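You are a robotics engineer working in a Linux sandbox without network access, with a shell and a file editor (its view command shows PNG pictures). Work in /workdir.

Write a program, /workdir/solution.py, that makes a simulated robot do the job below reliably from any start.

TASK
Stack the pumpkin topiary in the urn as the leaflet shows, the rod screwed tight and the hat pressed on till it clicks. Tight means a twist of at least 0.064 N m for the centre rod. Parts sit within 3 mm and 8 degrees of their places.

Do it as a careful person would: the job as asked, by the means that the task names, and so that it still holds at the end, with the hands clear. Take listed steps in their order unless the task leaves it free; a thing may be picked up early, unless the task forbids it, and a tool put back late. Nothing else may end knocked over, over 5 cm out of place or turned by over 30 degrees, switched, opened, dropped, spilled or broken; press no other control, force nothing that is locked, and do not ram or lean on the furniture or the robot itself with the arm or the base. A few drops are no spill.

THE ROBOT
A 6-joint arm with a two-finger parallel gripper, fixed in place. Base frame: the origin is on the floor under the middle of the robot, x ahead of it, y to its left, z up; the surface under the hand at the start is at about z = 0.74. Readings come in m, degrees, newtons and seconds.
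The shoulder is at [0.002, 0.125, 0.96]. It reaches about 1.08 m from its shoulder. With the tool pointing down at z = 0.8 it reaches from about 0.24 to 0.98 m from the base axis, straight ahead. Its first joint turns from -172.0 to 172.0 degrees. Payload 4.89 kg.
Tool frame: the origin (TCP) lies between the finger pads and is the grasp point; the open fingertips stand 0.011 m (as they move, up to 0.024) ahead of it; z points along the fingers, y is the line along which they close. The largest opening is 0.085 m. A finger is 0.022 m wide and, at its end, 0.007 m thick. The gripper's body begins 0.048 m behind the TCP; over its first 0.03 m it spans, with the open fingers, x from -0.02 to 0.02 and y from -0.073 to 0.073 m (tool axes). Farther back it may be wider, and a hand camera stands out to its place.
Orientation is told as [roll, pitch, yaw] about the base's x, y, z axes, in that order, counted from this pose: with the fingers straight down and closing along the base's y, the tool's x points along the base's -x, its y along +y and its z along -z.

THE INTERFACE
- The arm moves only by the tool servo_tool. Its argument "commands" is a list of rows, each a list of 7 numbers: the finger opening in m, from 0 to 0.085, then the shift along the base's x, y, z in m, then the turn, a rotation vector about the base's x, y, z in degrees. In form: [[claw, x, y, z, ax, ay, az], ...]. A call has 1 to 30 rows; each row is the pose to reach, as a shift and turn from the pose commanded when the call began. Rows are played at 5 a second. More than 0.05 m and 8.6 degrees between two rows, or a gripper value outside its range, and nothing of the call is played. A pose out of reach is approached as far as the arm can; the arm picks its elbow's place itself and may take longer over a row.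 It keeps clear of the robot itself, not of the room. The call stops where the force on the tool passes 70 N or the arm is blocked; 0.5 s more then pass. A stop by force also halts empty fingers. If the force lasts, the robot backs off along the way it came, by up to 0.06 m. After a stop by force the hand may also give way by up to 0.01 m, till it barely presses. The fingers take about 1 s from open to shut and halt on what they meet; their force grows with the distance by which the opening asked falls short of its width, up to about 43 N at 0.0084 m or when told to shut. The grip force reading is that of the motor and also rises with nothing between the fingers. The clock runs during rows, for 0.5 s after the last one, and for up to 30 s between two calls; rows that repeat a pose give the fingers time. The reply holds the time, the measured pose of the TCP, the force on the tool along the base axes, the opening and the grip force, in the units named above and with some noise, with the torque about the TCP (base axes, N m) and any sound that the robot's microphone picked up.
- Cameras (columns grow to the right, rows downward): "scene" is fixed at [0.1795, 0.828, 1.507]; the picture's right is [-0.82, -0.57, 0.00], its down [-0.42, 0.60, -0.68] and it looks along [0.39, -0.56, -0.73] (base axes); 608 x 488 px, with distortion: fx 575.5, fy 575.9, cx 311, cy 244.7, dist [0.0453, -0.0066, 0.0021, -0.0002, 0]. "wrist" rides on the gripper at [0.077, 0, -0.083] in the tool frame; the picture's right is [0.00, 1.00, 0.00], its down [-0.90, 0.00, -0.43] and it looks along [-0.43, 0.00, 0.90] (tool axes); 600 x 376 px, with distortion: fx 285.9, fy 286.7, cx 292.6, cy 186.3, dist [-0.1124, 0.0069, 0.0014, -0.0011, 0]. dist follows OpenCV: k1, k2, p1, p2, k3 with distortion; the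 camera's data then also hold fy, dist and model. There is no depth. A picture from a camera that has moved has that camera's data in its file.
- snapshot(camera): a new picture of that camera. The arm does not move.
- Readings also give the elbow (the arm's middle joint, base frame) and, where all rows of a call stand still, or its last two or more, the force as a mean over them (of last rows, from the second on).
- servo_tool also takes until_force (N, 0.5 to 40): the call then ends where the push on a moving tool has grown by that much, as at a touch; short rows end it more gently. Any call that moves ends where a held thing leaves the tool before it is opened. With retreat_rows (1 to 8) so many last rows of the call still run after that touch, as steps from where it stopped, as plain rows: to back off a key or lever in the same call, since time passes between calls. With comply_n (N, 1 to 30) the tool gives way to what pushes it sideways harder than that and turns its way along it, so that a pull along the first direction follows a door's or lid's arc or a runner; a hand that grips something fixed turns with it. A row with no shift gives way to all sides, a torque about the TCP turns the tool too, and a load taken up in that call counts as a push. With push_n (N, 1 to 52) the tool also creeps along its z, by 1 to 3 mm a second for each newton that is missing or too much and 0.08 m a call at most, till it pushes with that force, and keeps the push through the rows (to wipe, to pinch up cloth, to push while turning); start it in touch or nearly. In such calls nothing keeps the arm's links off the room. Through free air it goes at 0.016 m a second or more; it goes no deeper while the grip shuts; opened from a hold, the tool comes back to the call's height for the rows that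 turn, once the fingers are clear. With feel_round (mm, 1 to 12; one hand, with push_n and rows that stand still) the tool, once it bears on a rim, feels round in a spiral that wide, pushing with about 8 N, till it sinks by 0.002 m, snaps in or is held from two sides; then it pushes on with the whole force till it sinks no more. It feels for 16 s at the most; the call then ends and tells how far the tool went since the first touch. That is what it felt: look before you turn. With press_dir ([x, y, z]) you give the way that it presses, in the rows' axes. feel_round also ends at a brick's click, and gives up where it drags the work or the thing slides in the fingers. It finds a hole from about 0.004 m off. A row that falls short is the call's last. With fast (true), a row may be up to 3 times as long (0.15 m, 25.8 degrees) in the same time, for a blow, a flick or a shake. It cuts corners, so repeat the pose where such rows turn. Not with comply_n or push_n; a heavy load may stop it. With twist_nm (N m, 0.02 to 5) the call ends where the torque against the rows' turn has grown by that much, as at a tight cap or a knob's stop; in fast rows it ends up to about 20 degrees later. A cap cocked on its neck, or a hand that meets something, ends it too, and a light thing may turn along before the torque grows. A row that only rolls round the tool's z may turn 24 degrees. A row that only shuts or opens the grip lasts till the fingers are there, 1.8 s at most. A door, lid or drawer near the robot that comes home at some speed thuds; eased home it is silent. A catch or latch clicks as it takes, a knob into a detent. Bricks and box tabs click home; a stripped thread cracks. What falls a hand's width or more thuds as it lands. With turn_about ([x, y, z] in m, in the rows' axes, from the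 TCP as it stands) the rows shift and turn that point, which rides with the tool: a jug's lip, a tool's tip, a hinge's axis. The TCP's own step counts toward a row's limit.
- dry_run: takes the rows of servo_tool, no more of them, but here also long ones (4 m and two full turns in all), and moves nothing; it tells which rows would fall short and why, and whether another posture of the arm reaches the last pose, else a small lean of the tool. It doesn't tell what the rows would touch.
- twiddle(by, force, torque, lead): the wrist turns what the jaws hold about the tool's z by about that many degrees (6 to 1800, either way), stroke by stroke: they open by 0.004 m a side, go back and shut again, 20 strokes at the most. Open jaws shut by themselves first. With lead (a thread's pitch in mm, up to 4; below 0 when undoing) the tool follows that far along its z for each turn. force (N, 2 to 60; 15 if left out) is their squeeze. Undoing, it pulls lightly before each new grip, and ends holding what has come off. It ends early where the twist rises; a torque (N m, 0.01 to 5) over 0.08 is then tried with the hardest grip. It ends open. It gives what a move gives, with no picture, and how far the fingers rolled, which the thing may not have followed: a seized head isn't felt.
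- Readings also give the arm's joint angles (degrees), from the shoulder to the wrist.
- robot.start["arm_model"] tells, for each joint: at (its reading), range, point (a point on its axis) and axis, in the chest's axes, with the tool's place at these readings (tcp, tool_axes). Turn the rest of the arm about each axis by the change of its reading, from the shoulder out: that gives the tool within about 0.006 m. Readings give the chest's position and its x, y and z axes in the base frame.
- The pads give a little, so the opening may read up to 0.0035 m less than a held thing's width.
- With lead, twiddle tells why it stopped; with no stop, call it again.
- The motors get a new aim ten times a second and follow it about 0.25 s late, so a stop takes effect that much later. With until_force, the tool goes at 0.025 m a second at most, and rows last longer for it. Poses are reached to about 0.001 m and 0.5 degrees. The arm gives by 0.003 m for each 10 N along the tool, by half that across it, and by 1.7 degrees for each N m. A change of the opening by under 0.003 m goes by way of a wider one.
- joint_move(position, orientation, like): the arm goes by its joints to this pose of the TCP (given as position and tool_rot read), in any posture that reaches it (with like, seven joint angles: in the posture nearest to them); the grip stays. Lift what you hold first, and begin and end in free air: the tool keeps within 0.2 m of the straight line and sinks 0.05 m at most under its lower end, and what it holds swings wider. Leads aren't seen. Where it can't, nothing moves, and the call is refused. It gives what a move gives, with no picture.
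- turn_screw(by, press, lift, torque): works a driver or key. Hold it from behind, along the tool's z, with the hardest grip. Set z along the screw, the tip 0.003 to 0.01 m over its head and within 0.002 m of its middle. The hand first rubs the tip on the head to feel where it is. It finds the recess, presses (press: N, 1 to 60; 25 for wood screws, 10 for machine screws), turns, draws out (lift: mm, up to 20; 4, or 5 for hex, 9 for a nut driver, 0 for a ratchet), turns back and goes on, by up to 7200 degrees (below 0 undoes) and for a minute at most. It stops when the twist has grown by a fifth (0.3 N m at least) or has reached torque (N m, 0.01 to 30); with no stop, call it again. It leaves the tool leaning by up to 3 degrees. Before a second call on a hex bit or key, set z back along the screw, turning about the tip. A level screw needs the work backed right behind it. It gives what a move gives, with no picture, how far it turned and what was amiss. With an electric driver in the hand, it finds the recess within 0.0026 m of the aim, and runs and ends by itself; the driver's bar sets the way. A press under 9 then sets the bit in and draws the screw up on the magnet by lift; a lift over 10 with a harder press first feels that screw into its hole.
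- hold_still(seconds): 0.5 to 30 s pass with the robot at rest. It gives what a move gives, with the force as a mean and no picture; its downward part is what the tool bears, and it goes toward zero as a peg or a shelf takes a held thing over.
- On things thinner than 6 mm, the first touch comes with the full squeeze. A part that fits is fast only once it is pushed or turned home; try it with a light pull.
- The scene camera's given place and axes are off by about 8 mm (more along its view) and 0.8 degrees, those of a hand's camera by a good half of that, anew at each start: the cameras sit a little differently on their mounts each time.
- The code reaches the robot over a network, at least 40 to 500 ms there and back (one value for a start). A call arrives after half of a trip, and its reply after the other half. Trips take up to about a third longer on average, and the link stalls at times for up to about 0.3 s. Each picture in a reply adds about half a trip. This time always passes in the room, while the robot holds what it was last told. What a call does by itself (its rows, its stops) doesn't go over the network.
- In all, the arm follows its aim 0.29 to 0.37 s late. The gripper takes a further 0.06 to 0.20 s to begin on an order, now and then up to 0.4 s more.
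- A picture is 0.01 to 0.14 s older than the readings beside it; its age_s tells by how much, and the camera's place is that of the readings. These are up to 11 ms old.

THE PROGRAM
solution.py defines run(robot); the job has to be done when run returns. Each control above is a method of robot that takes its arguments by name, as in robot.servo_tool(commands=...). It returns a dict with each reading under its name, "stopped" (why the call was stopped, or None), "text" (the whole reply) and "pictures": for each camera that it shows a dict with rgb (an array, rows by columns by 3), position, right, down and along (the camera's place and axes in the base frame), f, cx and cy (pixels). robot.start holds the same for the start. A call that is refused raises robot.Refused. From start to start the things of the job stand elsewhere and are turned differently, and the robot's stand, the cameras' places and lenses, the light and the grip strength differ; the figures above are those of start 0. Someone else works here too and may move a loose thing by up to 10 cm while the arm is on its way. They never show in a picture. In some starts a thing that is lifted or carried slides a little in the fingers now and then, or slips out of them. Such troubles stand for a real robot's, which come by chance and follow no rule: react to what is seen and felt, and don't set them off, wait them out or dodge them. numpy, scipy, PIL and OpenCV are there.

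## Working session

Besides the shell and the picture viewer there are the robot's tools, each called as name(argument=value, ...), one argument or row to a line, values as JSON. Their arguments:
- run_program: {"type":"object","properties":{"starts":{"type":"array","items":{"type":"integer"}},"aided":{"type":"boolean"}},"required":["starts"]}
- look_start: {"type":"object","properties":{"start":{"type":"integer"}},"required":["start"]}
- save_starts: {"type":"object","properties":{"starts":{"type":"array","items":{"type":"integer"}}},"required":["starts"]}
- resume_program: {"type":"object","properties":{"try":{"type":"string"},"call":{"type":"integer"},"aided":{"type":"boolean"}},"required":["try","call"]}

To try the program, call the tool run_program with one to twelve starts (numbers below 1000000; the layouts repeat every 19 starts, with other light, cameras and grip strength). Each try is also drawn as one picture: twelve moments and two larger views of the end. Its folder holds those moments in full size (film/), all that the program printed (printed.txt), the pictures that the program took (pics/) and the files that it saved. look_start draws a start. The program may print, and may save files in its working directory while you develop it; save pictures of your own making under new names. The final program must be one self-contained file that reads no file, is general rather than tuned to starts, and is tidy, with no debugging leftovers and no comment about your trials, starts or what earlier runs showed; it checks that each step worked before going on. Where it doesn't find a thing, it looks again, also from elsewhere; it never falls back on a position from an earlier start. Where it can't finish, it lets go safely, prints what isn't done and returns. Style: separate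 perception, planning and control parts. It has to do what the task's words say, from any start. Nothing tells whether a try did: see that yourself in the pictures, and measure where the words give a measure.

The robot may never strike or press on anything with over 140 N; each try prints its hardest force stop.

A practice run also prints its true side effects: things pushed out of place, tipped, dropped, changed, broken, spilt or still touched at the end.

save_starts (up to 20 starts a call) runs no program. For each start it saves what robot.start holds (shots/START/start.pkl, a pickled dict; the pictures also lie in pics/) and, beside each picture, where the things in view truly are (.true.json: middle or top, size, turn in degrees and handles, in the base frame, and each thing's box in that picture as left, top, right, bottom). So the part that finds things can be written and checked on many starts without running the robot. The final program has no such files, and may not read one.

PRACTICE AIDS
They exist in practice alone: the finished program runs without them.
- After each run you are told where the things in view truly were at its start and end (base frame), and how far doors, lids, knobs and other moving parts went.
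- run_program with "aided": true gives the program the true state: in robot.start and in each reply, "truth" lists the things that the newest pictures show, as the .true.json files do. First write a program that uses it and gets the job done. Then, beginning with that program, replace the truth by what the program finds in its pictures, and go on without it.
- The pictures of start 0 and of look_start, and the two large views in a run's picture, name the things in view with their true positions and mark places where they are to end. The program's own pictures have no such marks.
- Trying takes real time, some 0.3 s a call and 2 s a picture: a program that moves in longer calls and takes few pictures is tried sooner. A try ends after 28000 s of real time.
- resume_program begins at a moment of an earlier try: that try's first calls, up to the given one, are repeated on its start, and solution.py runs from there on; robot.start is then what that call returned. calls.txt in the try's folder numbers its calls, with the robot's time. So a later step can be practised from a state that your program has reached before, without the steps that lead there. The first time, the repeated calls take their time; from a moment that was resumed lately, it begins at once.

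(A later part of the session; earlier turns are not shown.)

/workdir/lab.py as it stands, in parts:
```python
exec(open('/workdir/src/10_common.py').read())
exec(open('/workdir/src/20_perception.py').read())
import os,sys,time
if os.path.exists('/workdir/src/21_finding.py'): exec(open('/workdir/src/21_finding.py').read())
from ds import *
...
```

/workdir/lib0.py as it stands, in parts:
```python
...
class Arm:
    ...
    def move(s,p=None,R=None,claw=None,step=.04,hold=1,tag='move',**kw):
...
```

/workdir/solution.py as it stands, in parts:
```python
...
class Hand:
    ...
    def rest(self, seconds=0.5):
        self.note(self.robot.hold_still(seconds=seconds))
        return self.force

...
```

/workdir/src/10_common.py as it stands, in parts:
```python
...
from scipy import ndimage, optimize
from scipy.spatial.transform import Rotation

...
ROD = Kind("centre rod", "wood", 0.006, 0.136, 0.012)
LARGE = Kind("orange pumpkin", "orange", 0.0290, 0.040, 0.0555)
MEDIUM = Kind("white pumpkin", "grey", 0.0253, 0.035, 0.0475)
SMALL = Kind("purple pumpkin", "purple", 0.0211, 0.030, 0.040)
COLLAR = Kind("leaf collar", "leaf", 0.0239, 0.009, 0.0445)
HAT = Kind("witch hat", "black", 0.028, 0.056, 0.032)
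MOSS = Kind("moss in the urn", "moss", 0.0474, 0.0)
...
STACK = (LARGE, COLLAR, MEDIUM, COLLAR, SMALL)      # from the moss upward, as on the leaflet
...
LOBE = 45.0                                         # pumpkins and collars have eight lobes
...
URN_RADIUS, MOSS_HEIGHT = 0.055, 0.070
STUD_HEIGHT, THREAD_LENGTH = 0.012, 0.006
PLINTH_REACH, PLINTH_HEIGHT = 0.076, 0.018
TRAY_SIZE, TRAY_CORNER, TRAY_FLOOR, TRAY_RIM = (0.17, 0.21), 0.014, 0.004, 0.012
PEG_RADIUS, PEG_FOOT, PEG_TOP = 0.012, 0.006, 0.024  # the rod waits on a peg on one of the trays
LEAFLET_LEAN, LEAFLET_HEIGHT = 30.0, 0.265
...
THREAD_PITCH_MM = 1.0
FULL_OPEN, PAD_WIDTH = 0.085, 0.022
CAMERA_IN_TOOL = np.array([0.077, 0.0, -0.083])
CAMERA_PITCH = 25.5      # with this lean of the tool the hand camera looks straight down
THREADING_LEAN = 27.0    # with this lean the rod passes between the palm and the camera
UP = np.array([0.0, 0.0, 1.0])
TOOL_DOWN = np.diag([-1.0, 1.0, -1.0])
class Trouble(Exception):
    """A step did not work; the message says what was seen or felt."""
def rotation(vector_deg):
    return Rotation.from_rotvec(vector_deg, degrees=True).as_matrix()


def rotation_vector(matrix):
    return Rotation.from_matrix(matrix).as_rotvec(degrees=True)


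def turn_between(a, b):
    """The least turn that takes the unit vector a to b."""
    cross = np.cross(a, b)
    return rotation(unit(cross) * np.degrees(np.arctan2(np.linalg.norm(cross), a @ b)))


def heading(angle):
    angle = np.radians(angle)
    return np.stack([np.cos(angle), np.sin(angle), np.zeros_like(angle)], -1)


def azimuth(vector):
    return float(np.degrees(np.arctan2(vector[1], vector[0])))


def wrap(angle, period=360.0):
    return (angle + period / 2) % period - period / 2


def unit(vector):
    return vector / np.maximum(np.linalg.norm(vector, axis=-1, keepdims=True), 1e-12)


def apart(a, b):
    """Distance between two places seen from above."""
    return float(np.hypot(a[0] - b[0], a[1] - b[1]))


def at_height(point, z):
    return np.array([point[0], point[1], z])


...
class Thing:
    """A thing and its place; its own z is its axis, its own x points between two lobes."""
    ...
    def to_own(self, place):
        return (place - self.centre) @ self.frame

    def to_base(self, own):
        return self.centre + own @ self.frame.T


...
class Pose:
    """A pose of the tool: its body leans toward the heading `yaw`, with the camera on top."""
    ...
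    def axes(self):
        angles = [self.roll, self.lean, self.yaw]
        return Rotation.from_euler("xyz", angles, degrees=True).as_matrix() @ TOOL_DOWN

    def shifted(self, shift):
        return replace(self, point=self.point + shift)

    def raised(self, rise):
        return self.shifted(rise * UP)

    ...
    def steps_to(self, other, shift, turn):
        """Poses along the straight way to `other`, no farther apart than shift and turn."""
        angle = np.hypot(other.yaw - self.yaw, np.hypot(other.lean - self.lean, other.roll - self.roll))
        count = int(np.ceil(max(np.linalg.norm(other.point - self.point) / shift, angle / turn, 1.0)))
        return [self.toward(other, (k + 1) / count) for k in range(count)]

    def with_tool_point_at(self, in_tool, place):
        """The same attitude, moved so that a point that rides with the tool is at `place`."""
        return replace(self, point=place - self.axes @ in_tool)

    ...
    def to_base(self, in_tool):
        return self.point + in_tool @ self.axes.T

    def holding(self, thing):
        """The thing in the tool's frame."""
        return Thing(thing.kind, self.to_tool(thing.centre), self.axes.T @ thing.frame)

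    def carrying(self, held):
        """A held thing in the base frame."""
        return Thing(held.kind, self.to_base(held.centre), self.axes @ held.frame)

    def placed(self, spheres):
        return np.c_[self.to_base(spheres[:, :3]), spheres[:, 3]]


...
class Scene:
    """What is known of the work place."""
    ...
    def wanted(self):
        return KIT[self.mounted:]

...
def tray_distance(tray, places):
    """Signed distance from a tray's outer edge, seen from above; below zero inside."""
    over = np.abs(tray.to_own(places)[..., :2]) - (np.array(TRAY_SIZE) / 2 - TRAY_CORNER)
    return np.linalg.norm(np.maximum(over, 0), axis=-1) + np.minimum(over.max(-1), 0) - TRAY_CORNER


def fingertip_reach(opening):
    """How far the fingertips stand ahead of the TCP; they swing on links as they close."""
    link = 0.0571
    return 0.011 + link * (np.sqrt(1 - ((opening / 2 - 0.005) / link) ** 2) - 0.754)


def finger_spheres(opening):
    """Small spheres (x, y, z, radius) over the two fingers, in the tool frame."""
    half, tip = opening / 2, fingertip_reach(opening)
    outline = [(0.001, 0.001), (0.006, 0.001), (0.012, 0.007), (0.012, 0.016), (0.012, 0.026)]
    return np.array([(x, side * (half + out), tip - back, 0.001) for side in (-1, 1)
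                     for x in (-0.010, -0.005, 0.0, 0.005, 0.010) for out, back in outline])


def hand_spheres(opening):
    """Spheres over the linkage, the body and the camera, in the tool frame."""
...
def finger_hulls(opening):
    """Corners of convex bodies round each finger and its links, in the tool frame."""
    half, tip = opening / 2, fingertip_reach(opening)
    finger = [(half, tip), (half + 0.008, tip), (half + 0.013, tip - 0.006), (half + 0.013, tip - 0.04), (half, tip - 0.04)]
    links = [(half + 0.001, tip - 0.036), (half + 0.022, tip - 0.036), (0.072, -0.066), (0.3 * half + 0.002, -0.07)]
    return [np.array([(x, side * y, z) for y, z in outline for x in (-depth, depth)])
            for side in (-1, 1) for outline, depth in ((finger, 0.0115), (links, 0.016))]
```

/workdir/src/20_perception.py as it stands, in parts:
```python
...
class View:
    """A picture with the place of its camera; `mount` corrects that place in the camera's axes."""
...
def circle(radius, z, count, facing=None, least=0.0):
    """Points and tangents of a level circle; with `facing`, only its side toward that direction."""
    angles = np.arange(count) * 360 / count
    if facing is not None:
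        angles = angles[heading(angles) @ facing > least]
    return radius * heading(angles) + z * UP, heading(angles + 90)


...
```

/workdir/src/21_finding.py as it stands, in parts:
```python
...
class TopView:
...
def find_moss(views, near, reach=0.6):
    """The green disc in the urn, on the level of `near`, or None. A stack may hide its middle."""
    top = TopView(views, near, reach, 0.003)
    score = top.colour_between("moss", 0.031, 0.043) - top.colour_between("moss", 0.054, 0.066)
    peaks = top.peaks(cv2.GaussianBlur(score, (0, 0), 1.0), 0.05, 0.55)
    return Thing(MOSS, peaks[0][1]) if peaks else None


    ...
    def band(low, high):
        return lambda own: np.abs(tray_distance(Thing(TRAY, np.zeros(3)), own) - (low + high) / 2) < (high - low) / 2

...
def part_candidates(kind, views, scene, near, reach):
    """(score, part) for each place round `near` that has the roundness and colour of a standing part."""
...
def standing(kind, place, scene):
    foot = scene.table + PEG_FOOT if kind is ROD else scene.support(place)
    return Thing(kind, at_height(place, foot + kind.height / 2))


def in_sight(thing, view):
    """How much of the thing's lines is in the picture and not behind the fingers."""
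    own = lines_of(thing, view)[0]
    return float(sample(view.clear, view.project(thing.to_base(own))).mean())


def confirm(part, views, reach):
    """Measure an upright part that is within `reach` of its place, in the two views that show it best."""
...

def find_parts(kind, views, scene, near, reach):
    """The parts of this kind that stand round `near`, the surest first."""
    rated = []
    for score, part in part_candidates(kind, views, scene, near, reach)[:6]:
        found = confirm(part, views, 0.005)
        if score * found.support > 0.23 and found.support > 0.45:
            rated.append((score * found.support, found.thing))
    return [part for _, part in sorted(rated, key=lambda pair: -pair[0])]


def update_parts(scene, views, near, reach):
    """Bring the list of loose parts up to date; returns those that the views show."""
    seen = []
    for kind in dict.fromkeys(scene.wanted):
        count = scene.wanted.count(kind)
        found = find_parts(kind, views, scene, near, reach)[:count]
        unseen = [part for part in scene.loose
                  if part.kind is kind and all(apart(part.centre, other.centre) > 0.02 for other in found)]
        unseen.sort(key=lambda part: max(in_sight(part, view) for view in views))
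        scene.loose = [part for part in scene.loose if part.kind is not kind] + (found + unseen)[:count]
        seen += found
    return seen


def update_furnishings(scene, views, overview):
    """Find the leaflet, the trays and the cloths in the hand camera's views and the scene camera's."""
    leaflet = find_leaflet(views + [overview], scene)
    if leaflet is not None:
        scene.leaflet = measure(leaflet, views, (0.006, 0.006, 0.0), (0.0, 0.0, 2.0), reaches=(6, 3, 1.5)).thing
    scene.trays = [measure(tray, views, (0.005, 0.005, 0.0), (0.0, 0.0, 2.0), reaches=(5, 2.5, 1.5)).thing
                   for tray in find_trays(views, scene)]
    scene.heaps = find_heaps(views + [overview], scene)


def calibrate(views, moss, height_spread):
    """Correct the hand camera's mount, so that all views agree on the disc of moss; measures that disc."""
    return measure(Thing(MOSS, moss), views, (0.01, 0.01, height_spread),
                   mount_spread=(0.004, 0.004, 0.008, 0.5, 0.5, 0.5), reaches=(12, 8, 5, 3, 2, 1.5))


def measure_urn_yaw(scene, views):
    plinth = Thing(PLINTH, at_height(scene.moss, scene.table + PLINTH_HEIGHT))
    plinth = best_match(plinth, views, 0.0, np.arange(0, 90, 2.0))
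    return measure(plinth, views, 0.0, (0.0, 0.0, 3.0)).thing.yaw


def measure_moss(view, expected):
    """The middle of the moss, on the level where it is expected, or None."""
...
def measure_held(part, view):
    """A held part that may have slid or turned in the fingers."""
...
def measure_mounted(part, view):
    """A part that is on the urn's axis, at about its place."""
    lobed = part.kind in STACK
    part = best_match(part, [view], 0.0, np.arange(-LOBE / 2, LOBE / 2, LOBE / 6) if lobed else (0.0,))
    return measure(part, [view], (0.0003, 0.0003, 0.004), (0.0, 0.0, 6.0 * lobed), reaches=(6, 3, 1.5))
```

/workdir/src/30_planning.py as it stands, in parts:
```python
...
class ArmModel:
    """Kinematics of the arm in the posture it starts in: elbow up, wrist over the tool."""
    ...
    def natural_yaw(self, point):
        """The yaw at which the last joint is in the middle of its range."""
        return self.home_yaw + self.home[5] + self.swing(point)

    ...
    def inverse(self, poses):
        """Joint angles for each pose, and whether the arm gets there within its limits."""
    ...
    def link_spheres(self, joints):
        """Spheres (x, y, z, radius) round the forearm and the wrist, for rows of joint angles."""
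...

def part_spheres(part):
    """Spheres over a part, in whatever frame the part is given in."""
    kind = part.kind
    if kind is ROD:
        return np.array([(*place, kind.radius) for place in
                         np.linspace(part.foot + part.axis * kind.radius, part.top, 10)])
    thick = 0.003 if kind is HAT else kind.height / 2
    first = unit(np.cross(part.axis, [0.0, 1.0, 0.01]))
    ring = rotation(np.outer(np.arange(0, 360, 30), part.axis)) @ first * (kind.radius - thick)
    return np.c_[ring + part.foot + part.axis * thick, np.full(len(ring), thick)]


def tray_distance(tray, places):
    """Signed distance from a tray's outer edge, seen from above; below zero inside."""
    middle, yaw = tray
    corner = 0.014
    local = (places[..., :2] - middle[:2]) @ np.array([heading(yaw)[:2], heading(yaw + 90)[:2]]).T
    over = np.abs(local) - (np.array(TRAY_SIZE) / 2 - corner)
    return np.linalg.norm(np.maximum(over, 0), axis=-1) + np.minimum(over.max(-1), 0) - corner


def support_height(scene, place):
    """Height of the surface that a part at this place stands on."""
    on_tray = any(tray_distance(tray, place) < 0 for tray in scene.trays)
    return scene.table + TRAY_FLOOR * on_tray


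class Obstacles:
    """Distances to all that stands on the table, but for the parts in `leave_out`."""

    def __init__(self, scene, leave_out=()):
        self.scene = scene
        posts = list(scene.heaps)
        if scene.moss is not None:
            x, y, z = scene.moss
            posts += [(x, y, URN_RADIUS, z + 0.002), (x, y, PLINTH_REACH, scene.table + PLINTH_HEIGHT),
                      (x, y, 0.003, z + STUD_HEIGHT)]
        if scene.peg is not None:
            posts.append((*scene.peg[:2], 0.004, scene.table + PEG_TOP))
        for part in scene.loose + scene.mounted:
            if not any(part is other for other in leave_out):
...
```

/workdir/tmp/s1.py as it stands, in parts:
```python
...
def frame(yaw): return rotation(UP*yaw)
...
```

```bash
cd /workdir; cp src/30_planning.py tmp/30_planning_v1b.py
python3 - <<'E'
s=open('src/30_planning.py').read()
head=s[:s.index('def fingertip_reach')]
body='''def part_spheres(part):
    """Spheres over a part, in whatever frame the part is given in."""
    kind = part.kind
    if kind is ROD:
        thick = kind.radius
        own = np.linspace(-UP, UP, 12) * (kind.height / 2 - thick)
    else:
        thick = 0.003 if kind is HAT else kind.height / 2
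        own = circle(kind.radius - thick, thick - kind.height / 2, 12)[0]
    return np.c_[part.to_base(own), np.full(len(own), thick)]


class Obstacles:
    """Distances to all that stands on the table; most of it is taken as upright cylinders."""

    def __init__(self, scene):
        self.scene = scene
        posts = list(scene.heaps)
        if scene.moss is not None:
            x, y, z = scene.moss
            posts += [(x, y, URN_RADIUS, z + 0.002), (x, y, PLINTH_REACH, scene.table + PLINTH_HEIGHT),
                      (x, y, 0.003, z + STUD_HEIGHT)]
        if scene.peg is not None:
            posts.append((*scene.peg[:2], 0.004, scene.table + PEG_TOP))
        for part in scene.loose + [scene.place(index) for index in range(scene.mounted)]:
            posts += self.posts_of(part)
        self.posts = posts

    @staticmethod
    def posts_of(part):
        kind, (x, y, _) = part.kind, part.centre
        if kind is HAT:
            return [(x, y, kind.radius, part.foot[2] + 0.004), (x, y, kind.grip / 2, part.top[2])]
        return [(x, y, kind.radius, part.top[2])]

    def distance(self, places):
        def beside_and_above(beside, above):
            return np.where((beside > 0) & (above > 0), np.hypot(beside, above), np.maximum(beside, above))

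        scene, z = self.scene, places[..., 2]
        nearest = np.full(z.shape, 1.0)
        for x, y, radius, top in self.posts:
            beside = np.hypot(places[..., 0] - x, places[..., 1] - y) - radius
            nearest = np.minimum(nearest, beside_and_above(beside, z - top))
        for tray in scene.trays:
            beside = np.abs(tray_distance(tray, places) + 0.003) - 0.003
            nearest = np.minimum(nearest, beside_and_above(beside, z - scene.table - TRAY_RIM))
        if scene.leaflet is not None:
            lean = np.radians(LEAFLET_LEAN)
            setback = np.clip(z - scene.table, 0, LEAFLET_HEIGHT) * np.tan(lean)
            before = (setback - scene.leaflet.to_own(places)[..., 0]) * np.cos(lean) - 0.003
            nearest = np.minimum(nearest, np.maximum(before, z - scene.table - LEAFLET_HEIGHT - 0.01))
        return nearest


def approach_opening(kind):
    return kind.grip + (0.022 if kind in (ROD, HAT) else 0.016)


def grip_poses(part, yaw, lean):
    """Poses that hold an upright part from this side: the deep hold first, then a shallow one."""
    kind, pose = part.kind, Pose(part.centre, yaw, lean)
    if kind is ROD:
        return [replace(pose, point=part.top - 0.022 * UP)]
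    sine, cosine = np.sin(np.radians(max(lean, 0.1))), np.cos(np.radians(lean))
    corner = np.array([-PAD_WIDTH / 2, 0, fingertip_reach(kind.grip)])
    level, up = np.array([cosine, 0, sine]), np.array([sine, 0, -cosine])
    # The pads' lowest corner comes `below` the middle of the part, and `bearing` below its widest band.
    if kind is HAT:
        depths = [(kind.height / 2 - 0.005, 0.006)]
    elif kind is COLLAR:
        depths = [(0.003, 0.0065)]
    else:
        depths = [(below, below) for below in (min(0.014, kind.height / 2 - 0.003), 0.006)]
    poses = []
    for below, bearing in depths:
        back = -bearing * sine / cosine
        front = min(bearing * cosine / sine, PAD_WIDTH / cosine + back)
        poses.append(pose.with_tool_point_at(corner + below * up + (back + front) / 2 * level, part.centre))
    return poses


def rod_passes(held, length):
    """Whether the rod misses palm and camera when it stands out of a held part by this length."""
    x, _, z = (held.top + np.outer(np.linspace(0, length, 20), held.axis)).T
    palm = (z < -0.046) & (x - ROD.radius < 0.021 + 0.017 * (z < -0.08))
    camera = (z < -0.082) & (x + ROD.radius > 0.064)
    return length < 0 or not (palm | camera).any()


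def upright_attitude(held):
    """Lean and roll of the tool that make a held part stand upright."""
    x, y, z = TOOL_DOWN @ held.axis
    return -float(np.degrees(np.arcsin(x))), float(np.degrees(np.arctan2(y, z)))


class Planner:
    """Chooses poses and paths that the arm can reach without touching anything."""

    PATH_MARGIN = 0.015
    LEANS = (THREADING_LEAN, 14.0, 0.0, 35.0, 42.0)

    def __init__(self, model, scene, hand):
        self.model, self.scene, self.hand = model, scene, hand

    def supposing(self, **changes):
        """A planner for the scene with some things changed or left out."""
        return Planner(self.model, replace(self.scene, **changes), self.hand)

    # ---- Reach and room ----

    @property
    def hub(self):
        """A place in open space, between the base and the urn, where the tool can take any attitude."""
        bearing = 0.0 if self.scene.moss is None else np.clip(azimuth(self.scene.moss), -50, 90)
        return 0.52 * heading(bearing) + (self.scene.table + 0.34) * UP

    def clearance(self, poses, opening, held=None):
        """For each pose the least gap round fingers, hand, arm and held part; -1 if out of reach."""
        obstacles = Obstacles(self.scene)
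        joints, reached = self.model.inverse(poses)
        fingers, body = finger_spheres(opening), hand_spheres(opening)
        if held is not None:
            fingers = np.vstack([fingers, part_spheres(held)])

        def gaps(spheres, table_counts):
            distance = obstacles.distance(spheres[..., :3])
            if table_counts:
                distance = np.minimum(distance, spheres[..., 2] - self.scene.table)
            return (distance - spheres[..., 3]).min(1)

        # The bulkier and the less exactly known a piece of the robot is, the more room it gets.
        gap = np.minimum.reduce([gaps(np.array([pose.placed(fingers) for pose in poses]), False),
                                 gaps(np.array([pose.placed(body) for pose in poses]), True) - 0.003,
                                 gaps(self.model.link_spheres(joints), True) - 0.010])
        return np.where(reached, gap, -1.0)

    def robot_accepts(self, poses):
        """Whether the robot, which knows its own body, would reach these poses."""
        way = [replace(self.hand.pose, point=self.hub), replace(poses[0], point=self.hub)]
        return self.hand.rehearse(way + poses)[len(way):].all()

    def best(self, options, opening, held=None, enough=0.015, least=0.001):
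        """Of options (poses, cost), the last pose of the one that has room at the lowest cost, or None."""
        if not options:
            return None
        gaps = np.split(self.clearance([pose for poses, _ in options for pose in poses], opening, held),
                        np.cumsum([len(poses) for poses, _ in options])[:-1])
        rated = sorted((cost + 3 * max(0.0, 1 - gap.min() / enough), k)
                       for k, ((_, cost), gap) in enumerate(zip(options, gaps)) if gap.min() >= least)
        return next((options[k][0][-1] for _, k in rated if self.robot_accepts(options[k][0])), None)

    def yaws(self, point, step, phase=0.0):
        """All yaws phase + k * step that the last joint allows near this point."""
        middle = self.model.natural_yaw(point)
        first = middle + wrap(phase - middle, step)
        return [yaw for yaw in first + step * np.arange(-180 // step, 180 // step + 1) if abs(yaw - middle) < 178]

    # ---- Paths ----

    def way_points(self, start, goal):
        """Poses that a path may go through: over its ends, from there toward the hub, and at the hub."""
        places = [self.hub]
        for end, other in ((start, goal), (goal, start)):
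            inward = unit(at_height(self.hub - end.point, 0.0))
            heights = {end.point[2] + rise for rise in (0.02, 0.06, 0.12, 0.2)} | {other.point[2]}
            places += [at_height(end.point + shift * inward, z) for shift in (0.0, 0.12) for z in heights
                       if end.point[2] < z < self.hub[2] + 0.1]
        return [replace(end, point=place) for place in places for end in (start, goal)]

    def path(self, goal):
        """The shortest clear way from here to goal, through as few way points as will do."""
        hand = self.hand
        nodes = [hand.pose, goal] + self.way_points(hand.pose, goal)
        gaps = self.clearance(nodes, hand.gap, hand.held)
        if gaps[1] < 0:
            raise Trouble("a pose that is needed is blocked or out of reach")

        def room_needed(poses):
            points = np.array([pose.point for pose in poses])
            near_ends = [max(gaps[k], -0.02) - 0.002 + 0.1 * np.linalg.norm(points - nodes[k].point, axis=1)
                         for k in (0, 1)]
            return np.minimum(self.PATH_MARGIN, np.minimum(*near_ends))

        @lru_cache(maxsize=None)
        def is_clear(a, b):
            poses = nodes[a].steps_to(nodes[b], 0.012, 5.0)
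            return (self.clearance(poses, hand.gap, hand.held) >= room_needed(poses)).all()

        places = np.array([(*pose.point, pose.yaw / 400, pose.lean / 200) for pose in nodes])
        length = np.linalg.norm(places[:, None] - places, axis=-1) + 0.03
        length[:, gaps < room_needed(nodes)] = np.inf
        while True:
            before = csgraph.dijkstra(length, indices=0, return_predecessors=True)[1]
            if before[1] < 0:
                raise Trouble("no clear path was found for the arm")
            legs = [(before[1], 1)]
            while legs[0][0] != 0:
                legs.insert(0, (before[legs[0][0]], legs[0][0]))
            blocked = next((leg for leg in legs if not is_clear(*leg)), None)
            if blocked is None:
                route = [nodes[end] for _, end in legs]
                blocked = next((leg for leg, reached in zip(legs, hand.rehearse(route)) if not reached), None)
                if blocked is None:
                    return route
            length[blocked] = np.inf

    # ---- Poses to look from ----

    @staticmethod
    def camera_pose(target, distance, yaw, lean, aside=(0.0, 0.0)):
        """The pose from which the hand camera sees target, `aside` of the picture's middle."""
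        pitch = np.radians(CAMERA_PITCH)
        along, down = np.array([-np.sin(pitch), 0, np.cos(pitch)]), np.array([-np.cos(pitch), 0, -np.sin(pitch)])
        ray = unit(along + aside[0] * np.array([0.0, 1.0, 0.0]) + aside[1] * down)
        return Pose(target, yaw, lean).with_tool_point_at(CAMERA_IN_TOOL + distance * ray, target)

    def close_view(self, target, distance, yaw, lean=CAMERA_PITCH, aside=(0.0, 0.0)):
        """A free pose near the one asked for, from which the hand camera sees target, or None."""
        options = [([self.camera_pose(target, distance + farther, turned, lean + steeper, aside)],
                    abs(turned - yaw) / 100 + 20 * farther + steeper / 8)
                   for farther in (0.0, 0.04, 0.08) for steeper in (0, 15, 30) for turned in self.yaws(target, 15, yaw)]
        return self.best(options, self.hand.gap, self.hand.held, enough=0.03, least=0.012)

    def high_view(self, target, turn=0.0):
        """A pose over all that stands on the table, as near as can be to looking down on target, or None."""
        options = []
        for share in np.arange(0, 0.9, 0.1):
            place = at_height(target + share * (self.hub - target), self.scene.table)
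            options += [([self.camera_pose(place, 0.44, self.model.natural_yaw(place) + turn + more, 15.0)],
                         10 * share + abs(more) / 60) for more in (0, -25, 25, -50, 50)]
        return self.best(options, self.hand.gap, self.hand.held)

    # ---- Poses to work in ----

    def grasp(self, part, rod_length):
        """A pose that holds an upright part, with each pad across two lobes where that has room, and
        that leaves a way for the rod, if that is to stand out of the part; None if there is none."""
        kind, options = part.kind, []
        leans = {ROD: (0.0, 14.0, 27.0), HAT: sorted(self.LEANS)}.get(kind, self.LEANS)
        for rank, lean in enumerate(leans):
            for yaw in self.yaws(part.centre, LOBE / 2 if kind is COLLAR else LOBE / 4, part.yaw):
                off_lobes = abs(wrap(yaw - part.yaw, LOBE)) / (LOBE / 2) if kind in STACK else 0.0
                for shallow, pose in enumerate(grip_poses(part, yaw, lean)):
                    cost = 5 * rank + 2.0 * np.sqrt(off_lobes) + 1.2 * shallow + abs(yaw - self.hand.pose.yaw) / 400
                    if rod_passes(pose.holding(part), rod_length):
                        options.append(([pose.raised(rise) for rise in (HOVER + 0.01, 0.025, 0.008, 0.0)], cost))
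        others = [other for other in self.scene.loose if apart(other.centre, part.centre) > 0.02]
        return self.supposing(loose=others, peg=None).best(options, approach_opening(kind), enough=0.008)

    def setting_pose(self, place, travel):
        """The pose that sets the held part upright on its place, coming from `travel` above it; or None."""
        held, now = self.hand.held, self.hand.pose
        lean, roll = upright_attitude(held)
        if held.kind in STACK:
            yaws = self.yaws(place.centre, LOBE, place.yaw - Pose(now.point, 0.0, lean, roll).carrying(held).yaw)
        else:
            yaws = self.yaws(place.centre, 15.0, now.yaw)
        wished = self.model.natural_yaw(place.centre) if held.kind is ROD else now.yaw
        options = []
        for yaw in yaws:
            pose = Pose(place.foot, yaw, lean, roll).with_tool_point_at(held.foot, place.foot)
            options.append(([pose.raised(travel), pose.raised(travel / 2), pose], abs(yaw - wished) / 100))
        return self.supposing(mounted=0).best(options, approach_opening(held.kind), enough=0.02, least=-0.002)

    def free_place(self, kind):
        """A place for a part on the open table, on the robot's side of the urn."""
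        scene = self.scene
        around = heading(azimuth(self.hub - scene.moss if apart(self.hub, scene.moss) > 0.1 else -scene.moss)
                         + np.arange(-80, 81, 10.0))
        places = np.concatenate([scene.moss + radius * around for radius in (0.15, 0.18, 0.21)])
        places[:, 2] = scene.table + TRAY_RIM
        room = np.minimum(Obstacles(scene).distance(places), 0.07) - 0.05 * np.linalg.norm(places - self.hub, axis=1)
        return standing(kind, places[room.argmax()], scene)
'''
open('src/30_planning.py','w').write(head+body)
p='src/10_common.py'; s=open(p).read()
s=s.replace("from scipy.spatial.transform","from scipy.sparse import csgraph\nfrom scipy.spatial.transform")
s=s.replace("UP = np.array([0.0, 0.0, 1.0])","HOVER = 0.05             # the last look at a part is taken this high over the grasp\nUP = np.array([0.0, 0.0, 1.0])")
open(p,'w').write(s)

p='src/21_finding.py'; s=open(p).read()
a=s.index('def find_parts'); b=s.index('def update_furnishings')
s=s[:a]+'''def find_parts(kind, views, scene, near, reach):
    """(sureness, part) for the parts of this kind that stand round `near`, the surest first."""
    rated = []
    for score, part in part_candidates(kind, views, scene, near, reach)[:6]:
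        found = confirm(part, views, 0.005)
        if score * found.support > 0.23 and found.support > 0.45:
            rated.append((score * found.support, found.thing))
    return sorted(rated, key=lambda pair: -pair[0])


def update_parts(scene, views, near, reach):
    """Bring the list of loose parts up to date; returns those that the views show."""
    def is_new(part):
        return all(apart(part.centre, other.centre) > 0.02 for other in seen)

    def may_be_there(part):
        return max(in_sight(part, view) for view in views) < 0.8 or confirm(part, views, 0.003).support > 0.45

    rated = [pair for kind in dict.fromkeys(scene.wanted)
             for pair in find_parts(kind, views, scene, near, reach)[:scene.wanted.count(kind)]]
    seen = []
    for _, part in sorted(rated, key=lambda pair: -pair[0]):
        if is_new(part):
            seen.append(part)
    scene.loose = [part for part in scene.loose if is_new(part) and may_be_there(part)] + seen
    return seen


'''+s[b:]
s+='''

class Eyes:
    """Takes pictures, and keeps the correction for the hand camera's mount."""

    def __init__(self, robot, hand):
        self.robot, self.hand = robot, hand
        self.mount = np.zeros(6)

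    def hand_view(self):
        hulls = [self.hand.pose.to_base(corners) for corners in finger_hulls(self.hand.width)]
        return View(self.robot.snapshot(camera="wrist")["pictures"]["wrist"], self.mount, hulls)

    def overview(self):
        return View(self.robot.snapshot(camera="scene")["pictures"]["scene"])
'''
open(p,'w').write(s)
E
cat > src/40_control.py <<'E'


# =============================================================================
# 4. Control
# =============================================================================


class Hand:
    """Moves the tool, and keeps the newest readings and what the fingers hold."""

    ROW_SHIFT, ROW_TURN, ROWS_PER_CALL = 0.035, 7.0, 30

    def __init__(self, robot, model):
        self.robot, self.model = robot, model
        self.reading = robot.start
        self.opening = FULL_OPEN      # what the fingers are told
        self.held = None              # the part between them, in the tool's frame
        self.heard = ""

    @property
    def pose(self):
        point = np.array(self.reading["position"], float)
        roll, lean, yaw = self.reading["tool_rot"]
        expected = self.model.natural_yaw(point) - self.reading["joint angles"][-1]
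        return Pose(point, expected + wrap(yaw - expected), lean, roll)

    @property
    def width(self):
        return float(self.reading["grip_width"])

    @property
    def gap(self):
        """The width between the fingers during the next move."""
        return self.opening if self.held is None else self.held.kind.grip

    @property
    def carried(self):
        """The held part in the base frame."""
        return self.pose.carrying(self.held)

    def grips(self, kind):
        return -0.007 < self.width - kind.grip < 0.005 and self.width > 0.006

    def note(self, reply):
        self.reading = reply
        self.heard += f" {reply.get('heard') or ''}"
        if self.held is not None and ("left the tool" in (reply["stopped"] or "") or not self.grips(self.held.kind)):
            name, self.held = self.held.kind.name, None
            raise Trouble(f"the {name} slipped out of the fingers")
        return reply

    def rows(self, poses):
        start, rows, last = self.pose, [], np.zeros(3)
        for pose in poses:
            turn = rotation_vector(pose.axes @ start.axes.T)
            last = min((turn, turn - 360 * unit(turn)), key=lambda way: np.linalg.norm(way - last))
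            rows.append([self.opening, *(pose.point - start.point), *last])
        return np.array(rows).tolist()

    def play(self, poses, **options):
        """Go through these poses, a row for each; returns why that stopped early, or None."""
        for chunk in np.array_split(np.arange(len(poses)), -(-len(poses) // self.ROWS_PER_CALL)):
            stopped = self.note(self.robot.servo_tool(commands=self.rows([poses[k] for k in chunk]), **options))["stopped"]
            if stopped:
                return stopped
        return None

    def rehearse(self, route):
        """For each leg of a route: whether the robot would get through it."""
        for stretch in (1, 1.5, 2, 3, 5, 9):
            legs = [a.steps_to(b, 0.04 * stretch, 12.0 * stretch) for a, b in zip([self.pose] + route, route)]
            if sum(map(len, legs)) <= self.ROWS_PER_CALL:
                break
        leg_of_row = [k for k, leg in enumerate(legs) for _ in leg]
        reached = np.ones(len(route), bool)
        try:
            text = self.robot.dry_run(commands=self.rows(sum(legs, [])))["text"]
        except self.robot.Refused:
            return ~reached
        short = re.search(r"would fall short: rows? ([\d, ]+)", text)
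        if short:
            reached[[leg_of_row[int(row) - 1] for row in re.findall(r"\d+", short.group(1))]] = False
        return reached

    def follow(self, route):
        """Go through free air along these way points, and come to rest."""
        poses = [pose for a, b in zip([self.pose] + route, route)
                 for pose in a.steps_to(b, self.ROW_SHIFT, self.ROW_TURN)]
        stopped = self.play(poses + poses[-1:])
        if stopped:
            raise Trouble(f"a move was stopped: {stopped}")
        if np.linalg.norm(self.pose.point - route[-1].point) > 0.008:
            raise Trouble("the arm did not get to where it was sent")

    def line_up(self, in_tool, place, rises):
        """Bring a point that rides with the tool over a place in stages; going down takes up the play."""
        for rise in rises:
            self.follow([self.pose.with_tool_point_at(in_tool, place + rise * UP)])

    def feel_along(self, shift, force, row):
        """Go straight by this shift, `row` at a time; True if something was touched on the way."""
        return self.play(self.pose.steps_to(self.pose.shifted(shift), row, 3.0), until_force=force) is not None

    def load(self):
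        """Force and torque on the tool, at rest."""
        reply = self.note(self.robot.hold_still(seconds=0.5))
        return np.array(reply.get("mean force", reply["force"]), float), np.array(reply["wrist_torque"], float)

    def give_way(self, pivot, may_turn):
        """Yield a little to a push from the side, and to a twist about `pivot`."""
        force, torque = self.load()
        push, twist = at_height(force, 0.0), at_height(torque - np.cross(pivot - self.pose.point, force), 0.0)
        pose = self.pose
        if may_turn and np.linalg.norm(twist) > 0.05:
            pose = pose.turned(rotation(1.2 * unit(twist)), pivot)
        if np.linalg.norm(push) > 0.7:
            pose = pose.shifted(0.0004 * unit(push) + 0.00015 * push)
        self.play([pose] * 2)

    def set_opening(self, opening):
        self.held, self.opening = None, float(np.clip(opening, 0.0, FULL_OPEN))
        self.play([self.pose] * 3)

    def take(self, part):
        """Shut the fingers on a part; the pads bring it to their middle."""
        self.set_opening(0.0)
        if not self.grips(part.kind):
            raise Trouble(f"the fingers shut to {1000 * self.width:.0f} mm, which does not suit the {part.kind.name}")
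        held = self.pose.holding(part)
        self.held = held.moved(np.array([0.0, -held.centre[1], 0.0]))

    def twiddle(self, by, torque):
        """Turn what is between the fingers; returns whether the twist rose to `torque`."""
        self.held = None
        reply = self.note(self.robot.twiddle(by=by, force=15, torque=torque, lead=np.sign(by) * THREAD_PITCH_MM))
        self.opening = min(FULL_OPEN, self.width)
        return "rose to the torque" in (reply["stopped"] or "")
E
cat > src/50_job.py <<'E'


# =============================================================================
# 5. The job
# =============================================================================

TIGHT_TORQUE = 0.10          # N m asked of the wrist; the job needs 0.064
TOUCH_FORCE = 4.0
SEAT_TOLERANCE = 0.004       # a part that is stopped this near to its seat is on it
ATTEMPTS = 5
# Views of the moss that settle the hand camera's mount: (yaw, lean, place in the picture).
CALIBRATION_VIEWS = ((0, 27, (0.0, 0.0)), (90, 0, (0.4, -0.1)), (140, 35, (-0.4, -0.2)),
                     (-70, 0, (-0.4, -0.1)), (-140, 35, (0.4, -0.2)))
# Places to look down on, as (beyond, to the left of) the urn; the first three show the usual work place.
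SEARCH_PLACES = ((-0.03, -0.2), (-0.03, 0.0), (-0.03, 0.2), (-0.1, 0.42), (-0.25, 0.2), (-0.25, -0.2), (-0.1, -0.42))
# Where to try next when a part lands on the end of the rod or stud instead of going over it.
PECKS = [np.zeros(3)] + [radius * heading(angle) for radius in (0.0018, 0.0034) for angle in range(0, 360, 60)]


class Job:
    """Builds the topiary, checking each step."""

    def __init__(self, robot):
        self.model = ArmModel(robot.start)
        self.hand = Hand(robot, self.model)
        self.eyes = Eyes(robot, self.hand)
        self.scene = Scene()
        self.planner = Planner(self.model, self.scene, self.hand)
        self.taken_from = None        # the held part as it stood before it was picked up
        self.rod_is_tight = False

    def build(self):
        self.persist(self.survey)
        while self.scene.wanted:
            self.persist(self.add_next_part)
            if not self.rod_is_tight:
                self.persist(self.tighten_rod)
        self.stand_back()

    def persist(self, step):
        for _ in range(ATTEMPTS):
            try:
                return step()
            except Trouble as trouble:
                print(f"Trying again: {trouble}.")
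                self.free_the_hand()
        raise Trouble(f"no success in {ATTEMPTS} attempts")

    # ---- Moving and looking ----

    def go(self, goal):
        self.hand.follow(self.planner.path(goal))

    def view_from(self, pose):
        if pose is None:
            raise Trouble("no place to look from can be reached")
        self.go(pose)
        return self.eyes.hand_view()

    def views_from(self, poses):
        """A view from each of the poses that can be reached."""
        return [self.view_from(pose) for pose in poses if pose is not None]

    def search_pose(self, beyond, left):
        bearing = azimuth(self.scene.moss)
        place = self.scene.moss + beyond * heading(bearing) + left * heading(bearing + 90)
        return self.planner.high_view(place, -25 * np.sign(left))

    def find_urn(self):
        """The moss in the urn, roughly; looks with the hand camera if the scene camera does not show it."""
        level = self.scene.table + MOSS_HEIGHT
        view = self.eyes.overview()
        for bearing in (0, 40, 80, -40, -80, None):
            moss = find_moss([view], view.aim(level))
            if moss is not None:
                return moss.centre
            if bearing is not None:
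                view = self.view_from(self.planner.high_view(0.6 * heading(bearing)))
        raise Trouble("the urn is not to be seen")

    def survey(self):
        """Find all things from high up, then calibrate the hand camera on the moss and measure them."""
        scene, eyes = self.scene, self.eyes
        scene.moss = self.find_urn()
        views = self.views_from(self.search_pose(*place) for place in SEARCH_PLACES[:3])
        overview = eyes.overview()
        moss = find_moss(views, scene.moss, 0.15)
        if moss is None:
            raise Trouble("the hand camera does not show the urn")
        scene.moss = calibrate(views, moss.centre, 0.001).thing.centre
        eyes.mount = views[0].mount
        update_furnishings(scene, views, overview)
        update_parts(scene, views, scene.moss, 0.45)

        middle = self.model.natural_yaw(scene.moss)
        close = self.views_from(self.planner.close_view(scene.moss, 0.21, middle + turn, lean, aside)
                                for turn, lean, aside in CALIBRATION_VIEWS)
        moss = calibrate(views + close, scene.moss, 0.003)
        if len(close) < 3 or moss.support < 0.8:
            raise Trouble("the views of the urn do not agree")
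        eyes.mount = views[0].mount
        scene.moss = moss.thing.centre
        scene.table = scene.moss[2] - MOSS_HEIGHT
        scene.urn_yaw = measure_urn_yaw(scene, close)
        update_furnishings(scene, views + close, overview)
        update_parts(scene, views + close, scene.moss, 0.45)

    # ---- Fetching a part ----

    def locate(self, kind):
        """A loose part of this kind, measured from close by; looks from elsewhere till one is found."""
        scene, places = self.scene, list(SEARCH_PLACES)
        for _ in range(20):
            known = [part for part in scene.loose if part.kind is kind]
            if known:
                expected = min(known, key=lambda part: apart(part.centre, scene.moss))
                for part in update_parts(scene, self.close_views(expected), expected.centre, 0.15):
                    if part.kind is kind and apart(part.centre, expected.centre) < 0.02:
                        return part
                self.forget(expected)
                if not any(part.kind is kind for part in scene.loose):
                    self.look_over(self.planner.high_view(expected.centre))
            elif places:
                self.look_over(self.search_pose(*places.pop(0)))
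        raise Trouble(f"the {kind.name} is not to be seen")

    def look_over(self, pose):
        for view in self.views_from([pose]):
            update_parts(self.scene, [view], view.aim(self.scene.table), 0.4)

    def close_views(self, part):
        grasp = self.planner.grasp(part, self.rod_above())
        yaw = self.hand.pose.yaw if grasp is None else grasp.yaw
        if part.kind is ROD:
            across = yaw - 90 * np.sign(yaw - self.model.natural_yaw(part.centre) + 1e-6)
            return [self.view_from(self.planner.close_view(part.centre, 0.22, each, 0.0)) for each in (across, yaw)]
        return [self.view_from(self.planner.close_view(part.centre, 0.2, yaw))]

    def forget(self, part):
        self.scene.loose = [other for other in self.scene.loose if apart(other.centre, part.centre) > 0.02]

    def rod_above(self):
        """How far the rod will stand out of the next part."""
        return self.scene.place(0).top[2] - self.scene.place(self.scene.mounted).top[2] - 1e-6

    def fetch(self, kind):
        """Pick up a part of this kind in a hold that suits its place."""
        self.hand.opening = FULL_OPEN
        part = self.locate(kind)
        grasp = self.planner.grasp(part, self.rod_above())
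        if grasp is None:
            self.pick(part, self.planner.grasp(part, -1.0))
            self.put_down(self.planner.free_place(kind))
            raise Trouble(f"the {kind.name} had to be moved to get the right hold on it")
        self.pick(part, grasp)

    def pick(self, part, grasp):
        hand, kind = self.hand, part.kind
        if grasp is None:
            raise Trouble(f"the fingers cannot get at the {kind.name}")
        hand.opening = approach_opening(kind)
        check = confirm(part, [self.view_from(grasp.raised(HOVER))], 0.003)
        if check.support < 0.45 or apart(check.thing.centre, part.centre) > 0.004:
            raise Trouble(f"the {kind.name} is no longer where it was")
        if kind is not ROD:
            part, grasp = check.thing, grasp.shifted(check.thing.centre - part.centre)
        hand.feel_along(grasp.raised(0.01).point - hand.pose.point, 2 * TOUCH_FORCE, 0.005)
        if hand.pose.point[2] < grasp.point[2] + 0.013:
            hand.feel_along(grasp.point - hand.pose.point, TOUCH_FORCE, 0.003)
        if hand.pose.point[2] > grasp.point[2] + 0.003:
            raise Trouble(f"the fingers met something on their way down to the {kind.name}")
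        hand.take(part)
        self.taken_from = part
        self.forget(part)
        if kind is ROD:
            self.scene.peg = part.foot
        hand.follow([hand.pose.raised(HOVER + 0.01)])

    def check_hold(self, view):
        """Measure the held part anew; returns whether it sits in the fingers as was thought."""
        hand, before = self.hand, self.hand.held
        found = measure_held(hand.carried, view)
        if found.support < 0.35:
            raise Trouble(f"the {before.kind.name} does not sit in the fingers as it should")
        held = hand.pose.holding(found.thing)
        righting = turn_between(held.axis, before.axis)
        tipped = np.linalg.norm(rotation_vector(righting)) > 2.2
        hand.held = held if tipped or held.kind is ROD else replace(held, frame=righting @ held.frame)
        turned = held.kind in STACK and abs(wrap(found.thing.yaw - hand.pose.carrying(before).yaw, LOBE)) > 3
        return not tipped and not turned

    # ---- Setting it on its place ----

    def add_next_part(self):
        scene, hand = self.scene, self.hand
        kind = scene.wanted[0]
        self.fetch(kind)
        self.carry_to_urn()
        self.line_up_over_urn()
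        if kind is ROD:
            self.slide_on(scene.moss[2] + STUD_HEIGHT - THREAD_LENGTH, 0.002)
        else:
            self.slide_on(scene.place(scene.mounted).foot[2], SEAT_TOLERANCE)
            if kind is HAT:
                self.press_hat_home()
            self.let_go_and_rise()
            self.verify_mounted()
        scene.mounted += 1

    def mouth(self):
        """The end of the stud or of the rod, which the next part goes over."""
        return self.scene.place(0).top if self.scene.mounted else self.scene.moss + STUD_HEIGHT * UP

    def setting_pose(self):
        """The pose that holds the part upright with its foot at the mouth."""
        place = self.scene.place(self.scene.mounted)
        travel = self.mouth()[2] - place.foot[2]
        pose = self.planner.setting_pose(place, travel + 0.03)
        if pose is None:
            raise Trouble(f"there is no room to set the {place.kind.name} on its place")
        return pose.raised(travel)

    def carry_to_urn(self):
        """Look at the urn past the held part, and measure both."""
        scene, pose = self.scene, self.setting_pose()
        for distance, turn in ((0.3, 0), (0.38, 45), (0.38, -45)):
            view = self.view_from(self.planner.close_view(scene.moss, distance, pose.yaw + turn, pose.lean, (0.0, -0.3)))
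            moss = measure_moss(view, scene.moss)
            if moss is not None:
                moved = apart(moss, scene.moss)
                scene.moss = moss if moved > 0.002 else (moss + scene.moss) / 2
                if moved > 0.01:
                    scene.urn_yaw = measure_urn_yaw(scene, [view])
                self.check_hold(view)
                return
        raise Trouble("the urn is not to be seen where it was")

    def line_up_over_urn(self):
        for _ in range(3):
            if self.check_hold(self.view_from(self.setting_pose().raised(0.02))):
                return

    def slide_on(self, seat, tolerance):
        """Lower the held part over the mouth until its foot bears on something at the height `seat`."""
        hand, mouth = self.hand, self.mouth()
        kind, hand.heard = hand.held.kind, ""
        hand.line_up(hand.held.foot, mouth, (0.012, 0.007))
        for peck in PECKS:
            hand.line_up(hand.held.foot, mouth + peck, (0.003,))
            for _ in range(2):
                if not hand.feel_along((mouth[2] - 0.005 - hand.carried.foot[2]) * UP, TOUCH_FORCE, 0.0015):
                    break
                hand.give_way(hand.carried.foot, may_turn=False)
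            if hand.carried.foot[2] < mouth[2] - 0.0035:
                break
            hand.follow([hand.pose.raised(0.006)])
        else:
            raise Trouble(f"the {kind.name} does not go over the end of the {'stud' if kind is ROD else 'rod'}")
        for _ in range(12):
            left = hand.carried.foot[2] - seat
            touched = (left > 0.012 and hand.feel_along((0.008 - left) * UP, TOUCH_FORCE, 0.005)
                       or hand.feel_along((seat - 0.005 - hand.carried.foot[2]) * UP, TOUCH_FORCE, 0.0015))
            if hand.carried.foot[2] < seat + tolerance:
                if touched:
                    return
                raise Trouble(f"the {kind.name} found nothing to sit on")
            hand.give_way(hand.carried.centre if kind in STACK else hand.carried.foot, may_turn=kind is not ROD)
        raise Trouble(f"the {kind.name} sticks before it is on its place")

    def press_hat_home(self):
        hand = self.hand
        for force in (8, 14, 22, 32):
            if re.search("snap|click", hand.heard):
                return
            hand.feel_along(-(0.004 + 0.0003 * force) * UP, force, 0.001)
        if not re.search("snap|click", hand.heard):
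            raise Trouble("the hat does not click")

    def let_go_and_rise(self):
        hand = self.hand
        hand.set_opening(approach_opening(hand.held.kind))
        hand.follow([replace(hand.pose, point=at_height(hand.pose.point, self.scene.place(0).top[2] + 0.075))])

    def verify_mounted(self):
        place = self.scene.place(self.scene.mounted)
        if measure_mounted(place, self.eyes.hand_view()).support < 0.35:
            print(f"The {place.kind.name} is not to be seen on its place.")

    def tighten_rod(self):
        """Screw the rod down till the twist rises, and see that it has then sunk to the moss."""
        scene, hand = self.scene, self.hand
        rod = scene.place(0)
        grasp = replace(hand.pose, point=rod.top - 0.022 * UP, lean=0.0, roll=0.0)
        hand.set_opening(ROD.grip + 0.008)
        for turns in range(12):
            hand.follow([grasp.raised(max(THREAD_LENGTH - turns * THREAD_PITCH_MM / 1000, 0.0))])
            if hand.twiddle(360, TIGHT_TORQUE):
                break
        else:
            raise Trouble("the rod turns on without getting tight")
        hand.set_opening(approach_opening(ROD))
        seen = measure_mounted(rod, self.eyes.hand_view())
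        if seen.support < 0.4 or seen.thing.centre[2] > rod.centre[2] + 0.0025:
            raise Trouble("the rod is not down on the moss")
        self.rod_is_tight = True
        hand.follow([hand.pose.raised(0.06)])

    # ---- Letting go ----

    def put_down(self, place):
        """Set the held part down at a place, by touch."""
        hand = self.hand
        pose = self.planner.supposing(peg=None).setting_pose(place, HOVER)
        if pose is None:
            raise Trouble(f"there is no room to put the {place.kind.name} down")
        self.go(pose.raised(HOVER))
        hand.line_up(hand.held.foot, place.foot, (0.025,))
        if not hand.feel_along(-0.032 * UP, TOUCH_FORCE, 0.003):
            raise Trouble(f"nothing was felt under the {place.kind.name}")
        hand.set_opening(approach_opening(place.kind))
        self.scene.loose.append(place)
        hand.follow([hand.pose.raised(HOVER)])

    def free_the_hand(self):
        """After trouble: get clear of the work, and put back what the fingers hold."""
        hand = self.hand
        try:
            if hand.held is None:
                hand.set_opening(max(hand.width, hand.opening) + 0.012)
            if self.scene.moss is not None and apart(hand.pose.point, self.scene.moss) < 0.04:
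                lowest = hand.pose.point[2] - 0.03 if hand.held is None else hand.carried.foot[2]
                hand.follow([hand.pose.raised(max(self.mouth()[2] + 0.025 - lowest, 0.0))])
            elif hand.pose.point[2] < self.scene.table + 0.06:
                hand.follow([hand.pose.raised(HOVER)])
            if hand.held is not None:
                self.put_down(self.taken_from)
        except Trouble as trouble:
            print(f"While freeing the hand: {trouble}.")

    def stand_back(self):
        self.hand.opening = FULL_OPEN
        self.go(replace(self.hand.pose, point=self.planner.hub + 0.04 * UP))

    def not_done(self):
        steps = [f"the {kind.name} is not on its place" for kind in self.scene.wanted]
        return steps + ["the rod is not screwed tight"] * (not self.rod_is_tight)


def run(robot):
    job = Job(robot)
    try:
        job.build()
        print("Done: the rod is tight, all parts are stacked on it, and the hat has clicked.")
    except (Trouble, robot.Refused) as trouble:
        job.free_the_hand()
        print(f"Stopped: {trouble}. Not done: {'; '.join(job.not_done()) or 'standing back'}.")
E
cat > dev_spy.py <<'E'


import pickle,builtins,traceback,inspect,time as _time
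_LOG=[]
def log(*a): _LOG.append(' '.join(str(x) for x in a))
def print(*a): builtins.print(*a); log('PRINT',*a)
KINDS={'large':LARGE,'medium':MEDIUM,'small':SMALL,'leaf ':COLLAR,'centre':ROD,'witch':HAT}
SKIP=('time_s','position','tool_rot','force','wrist_torque','grip_width','finger_force','joint angles','elbow','chest position','chest axes',"joints allow a turn about the tool's z of",'mean force','text','stopped','truth','pictures')
_SKIPF=('f','where','note','play','follow','go','view_from','views_from','<listcomp>','<genexpr>','hand_view','overview','persist','build','run','_run','wrapped','add_next_part','keep')
def where():
    fr=inspect.currentframe(); out=[]
    while fr is not None and fr.f_code.co_name!='build':
        if fr.f_code.co_name not in _SKIPF: out.append(fr.f_code.co_name)
        fr=fr.f_back
    return '.'.join(out[::-1][-2:]) if fr is not None else 'end'
class Spy:
    def __init__(s,robot): s.r=robot; s.start=robot.start; s.Refused=robot.Refused; s.log=[]; s.last=robot.start; s.truth=robot.start.get('truth') or []; s.n=0; s.dry=0; s.job=None; s.keep(robot.start)
    def keep(s,r):
        for c,p in r.get('pictures',{}).items():
            p=dict(p); p['rgb']=cv2.imencode('.png',p['rgb'])[1]; j=s.job
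            s.log.append(dict(tag=where(),cam=c,pic=p,truth=r.get('truth'),reading={k:v for k,v in s.last.items() if k not in('pictures','truth','text')},
              mount=None if j is None else j.eyes.mount.copy(),moss=None if j is None else j.scene.moss,mounted=0 if j is None else j.scene.mounted,
              held=None if j is None or j.hand.held is None else (j.hand.held.kind.name,j.hand.held.centre,j.hand.held.frame)))
    def __getattr__(s,n):
        def f(**kw):
            r=getattr(s.r,n)(**kw); s.n+=1
            if n=='snapshot': s.keep(r); s.truth=r.get('truth') or []; log('  #',s.n,'PIC',len(s.log)-1,kw['camera'],where())
            elif n!='dry_run':
                s.last=r; h=s.job.hand.held
                foot='' if h is None else 'foot %.4f'%Pose(np.array(r['position']),*r['tool_rot'][::-1]).to_base(h.foot)[2]
                log('  .',s.n,where(),r['time_s'],r['position'],r['tool_rot'],'F',r.get('mean force',r['force']),'T',r['wrist_torque'],'g',r['grip_width'],r['finger_force'],foot,'dry%d'%s.dry if s.dry else '',(r['stopped'] or '').replace('the force on the tool changed by as much as was asked','TOUCH')[:90].split(';')[0],{k:v for k,v in r.items() if k not in SKIP and not k.startswith('stopped')} or ''); s.dry=0
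            else: s.dry+=1
            return r
        return f
    def save(s): pickle.dump(s.log,open('log.pkl','wb')); open('log.txt','w').write('\n'.join(_LOG)+'\n')
def _err(thing):
    T=[t for t in SPY.truth if (thing.kind is MOSS and 'urn' in t['name']) or any(t['name'].startswith(k) and v is thing.kind for k,v in KINDS.items())]
    if not T: return ''
    t=min(T,key=lambda t:np.linalg.norm(t['centre']-thing.centre)); d=(thing.centre-t['centre'])*1e3
    return 'err %s truetilt %s yawerr %.1f'%(d.round(1),t['tilt'],wrap(thing.yaw-t['yaw'],45))
def _watch(name):
    fn=globals()[name]
    def wrapped(*a,**k):
        r=fn(*a,**k)
        if name=='confirm' and inspect.currentframe().f_back.f_code.co_name!='pick': return r
        if isinstance(r,Measurement): log('M',name,r.thing.kind.name,r.thing.centre.round(4),'tilt %.1f sup %.2f vis %.2f'%(r.thing.tilt,r.support,r.visible),'moved',((r.thing.centre-getattr(a[0],'centre',r.thing.centre))*1e3).round(1),_err(r.thing))
        elif name=='update_parts': log('M',name,[(p.kind.name[:6],p.centre[:2].round(3).tolist()) for p in r],'known',len(a[0].loose))
        elif name=='measure_moss': log('M moss',r,'' if r is None else ((r-a[1])*1e3).round(1),'' if r is None else _err(Thing(MOSS,r)))
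        elif name=='update_furnishings': s=a[0]; log('M furn',None if s.leaflet is None else (s.leaflet.centre.round(3),round(s.leaflet.yaw)),[(t.centre[:2].round(3),round(t.yaw)) for t in s.trays],len(s.heaps))
        else: log('M',name,r)
        return r
    globals()[name]=wrapped
for _n in ('confirm','measure_held','measure_mounted','measure_moss','update_parts','calibrate','update_furnishings','measure_urn_yaw'): _watch(_n)
_run=run; _init=Job.__init__
def _init2(self,robot): _init(self,robot); robot.job=self
Job.__init__=_init2
def run(robot):
    global SPY
    SPY=Spy(robot); t0=_time.process_time()
    try: _run(SPY)
    except Exception: log(traceback.format_exc()); raise
    finally: log('CPU',_time.process_time()-t0); SPY.save()
E
cat > build.sh <<'E'
#!/bin/bash
# build.sh [dev [extra.py]]
cd /workdir; cat src/[1-5]*.py > solution.py
if [ "$1" = dev ]; then cat dev_spy.py $2 >> solution.py; fi
python3 -c "import ast;ast.parse(open('solution.py').read())"
E
chmod +x build.sh; ./build.sh dev; python3 -c "exec(open('solution.py').read())"; python3 -m pyflakes solution.py 2>&1 | head
```

```text
python3.13: No module named pyflakes
```

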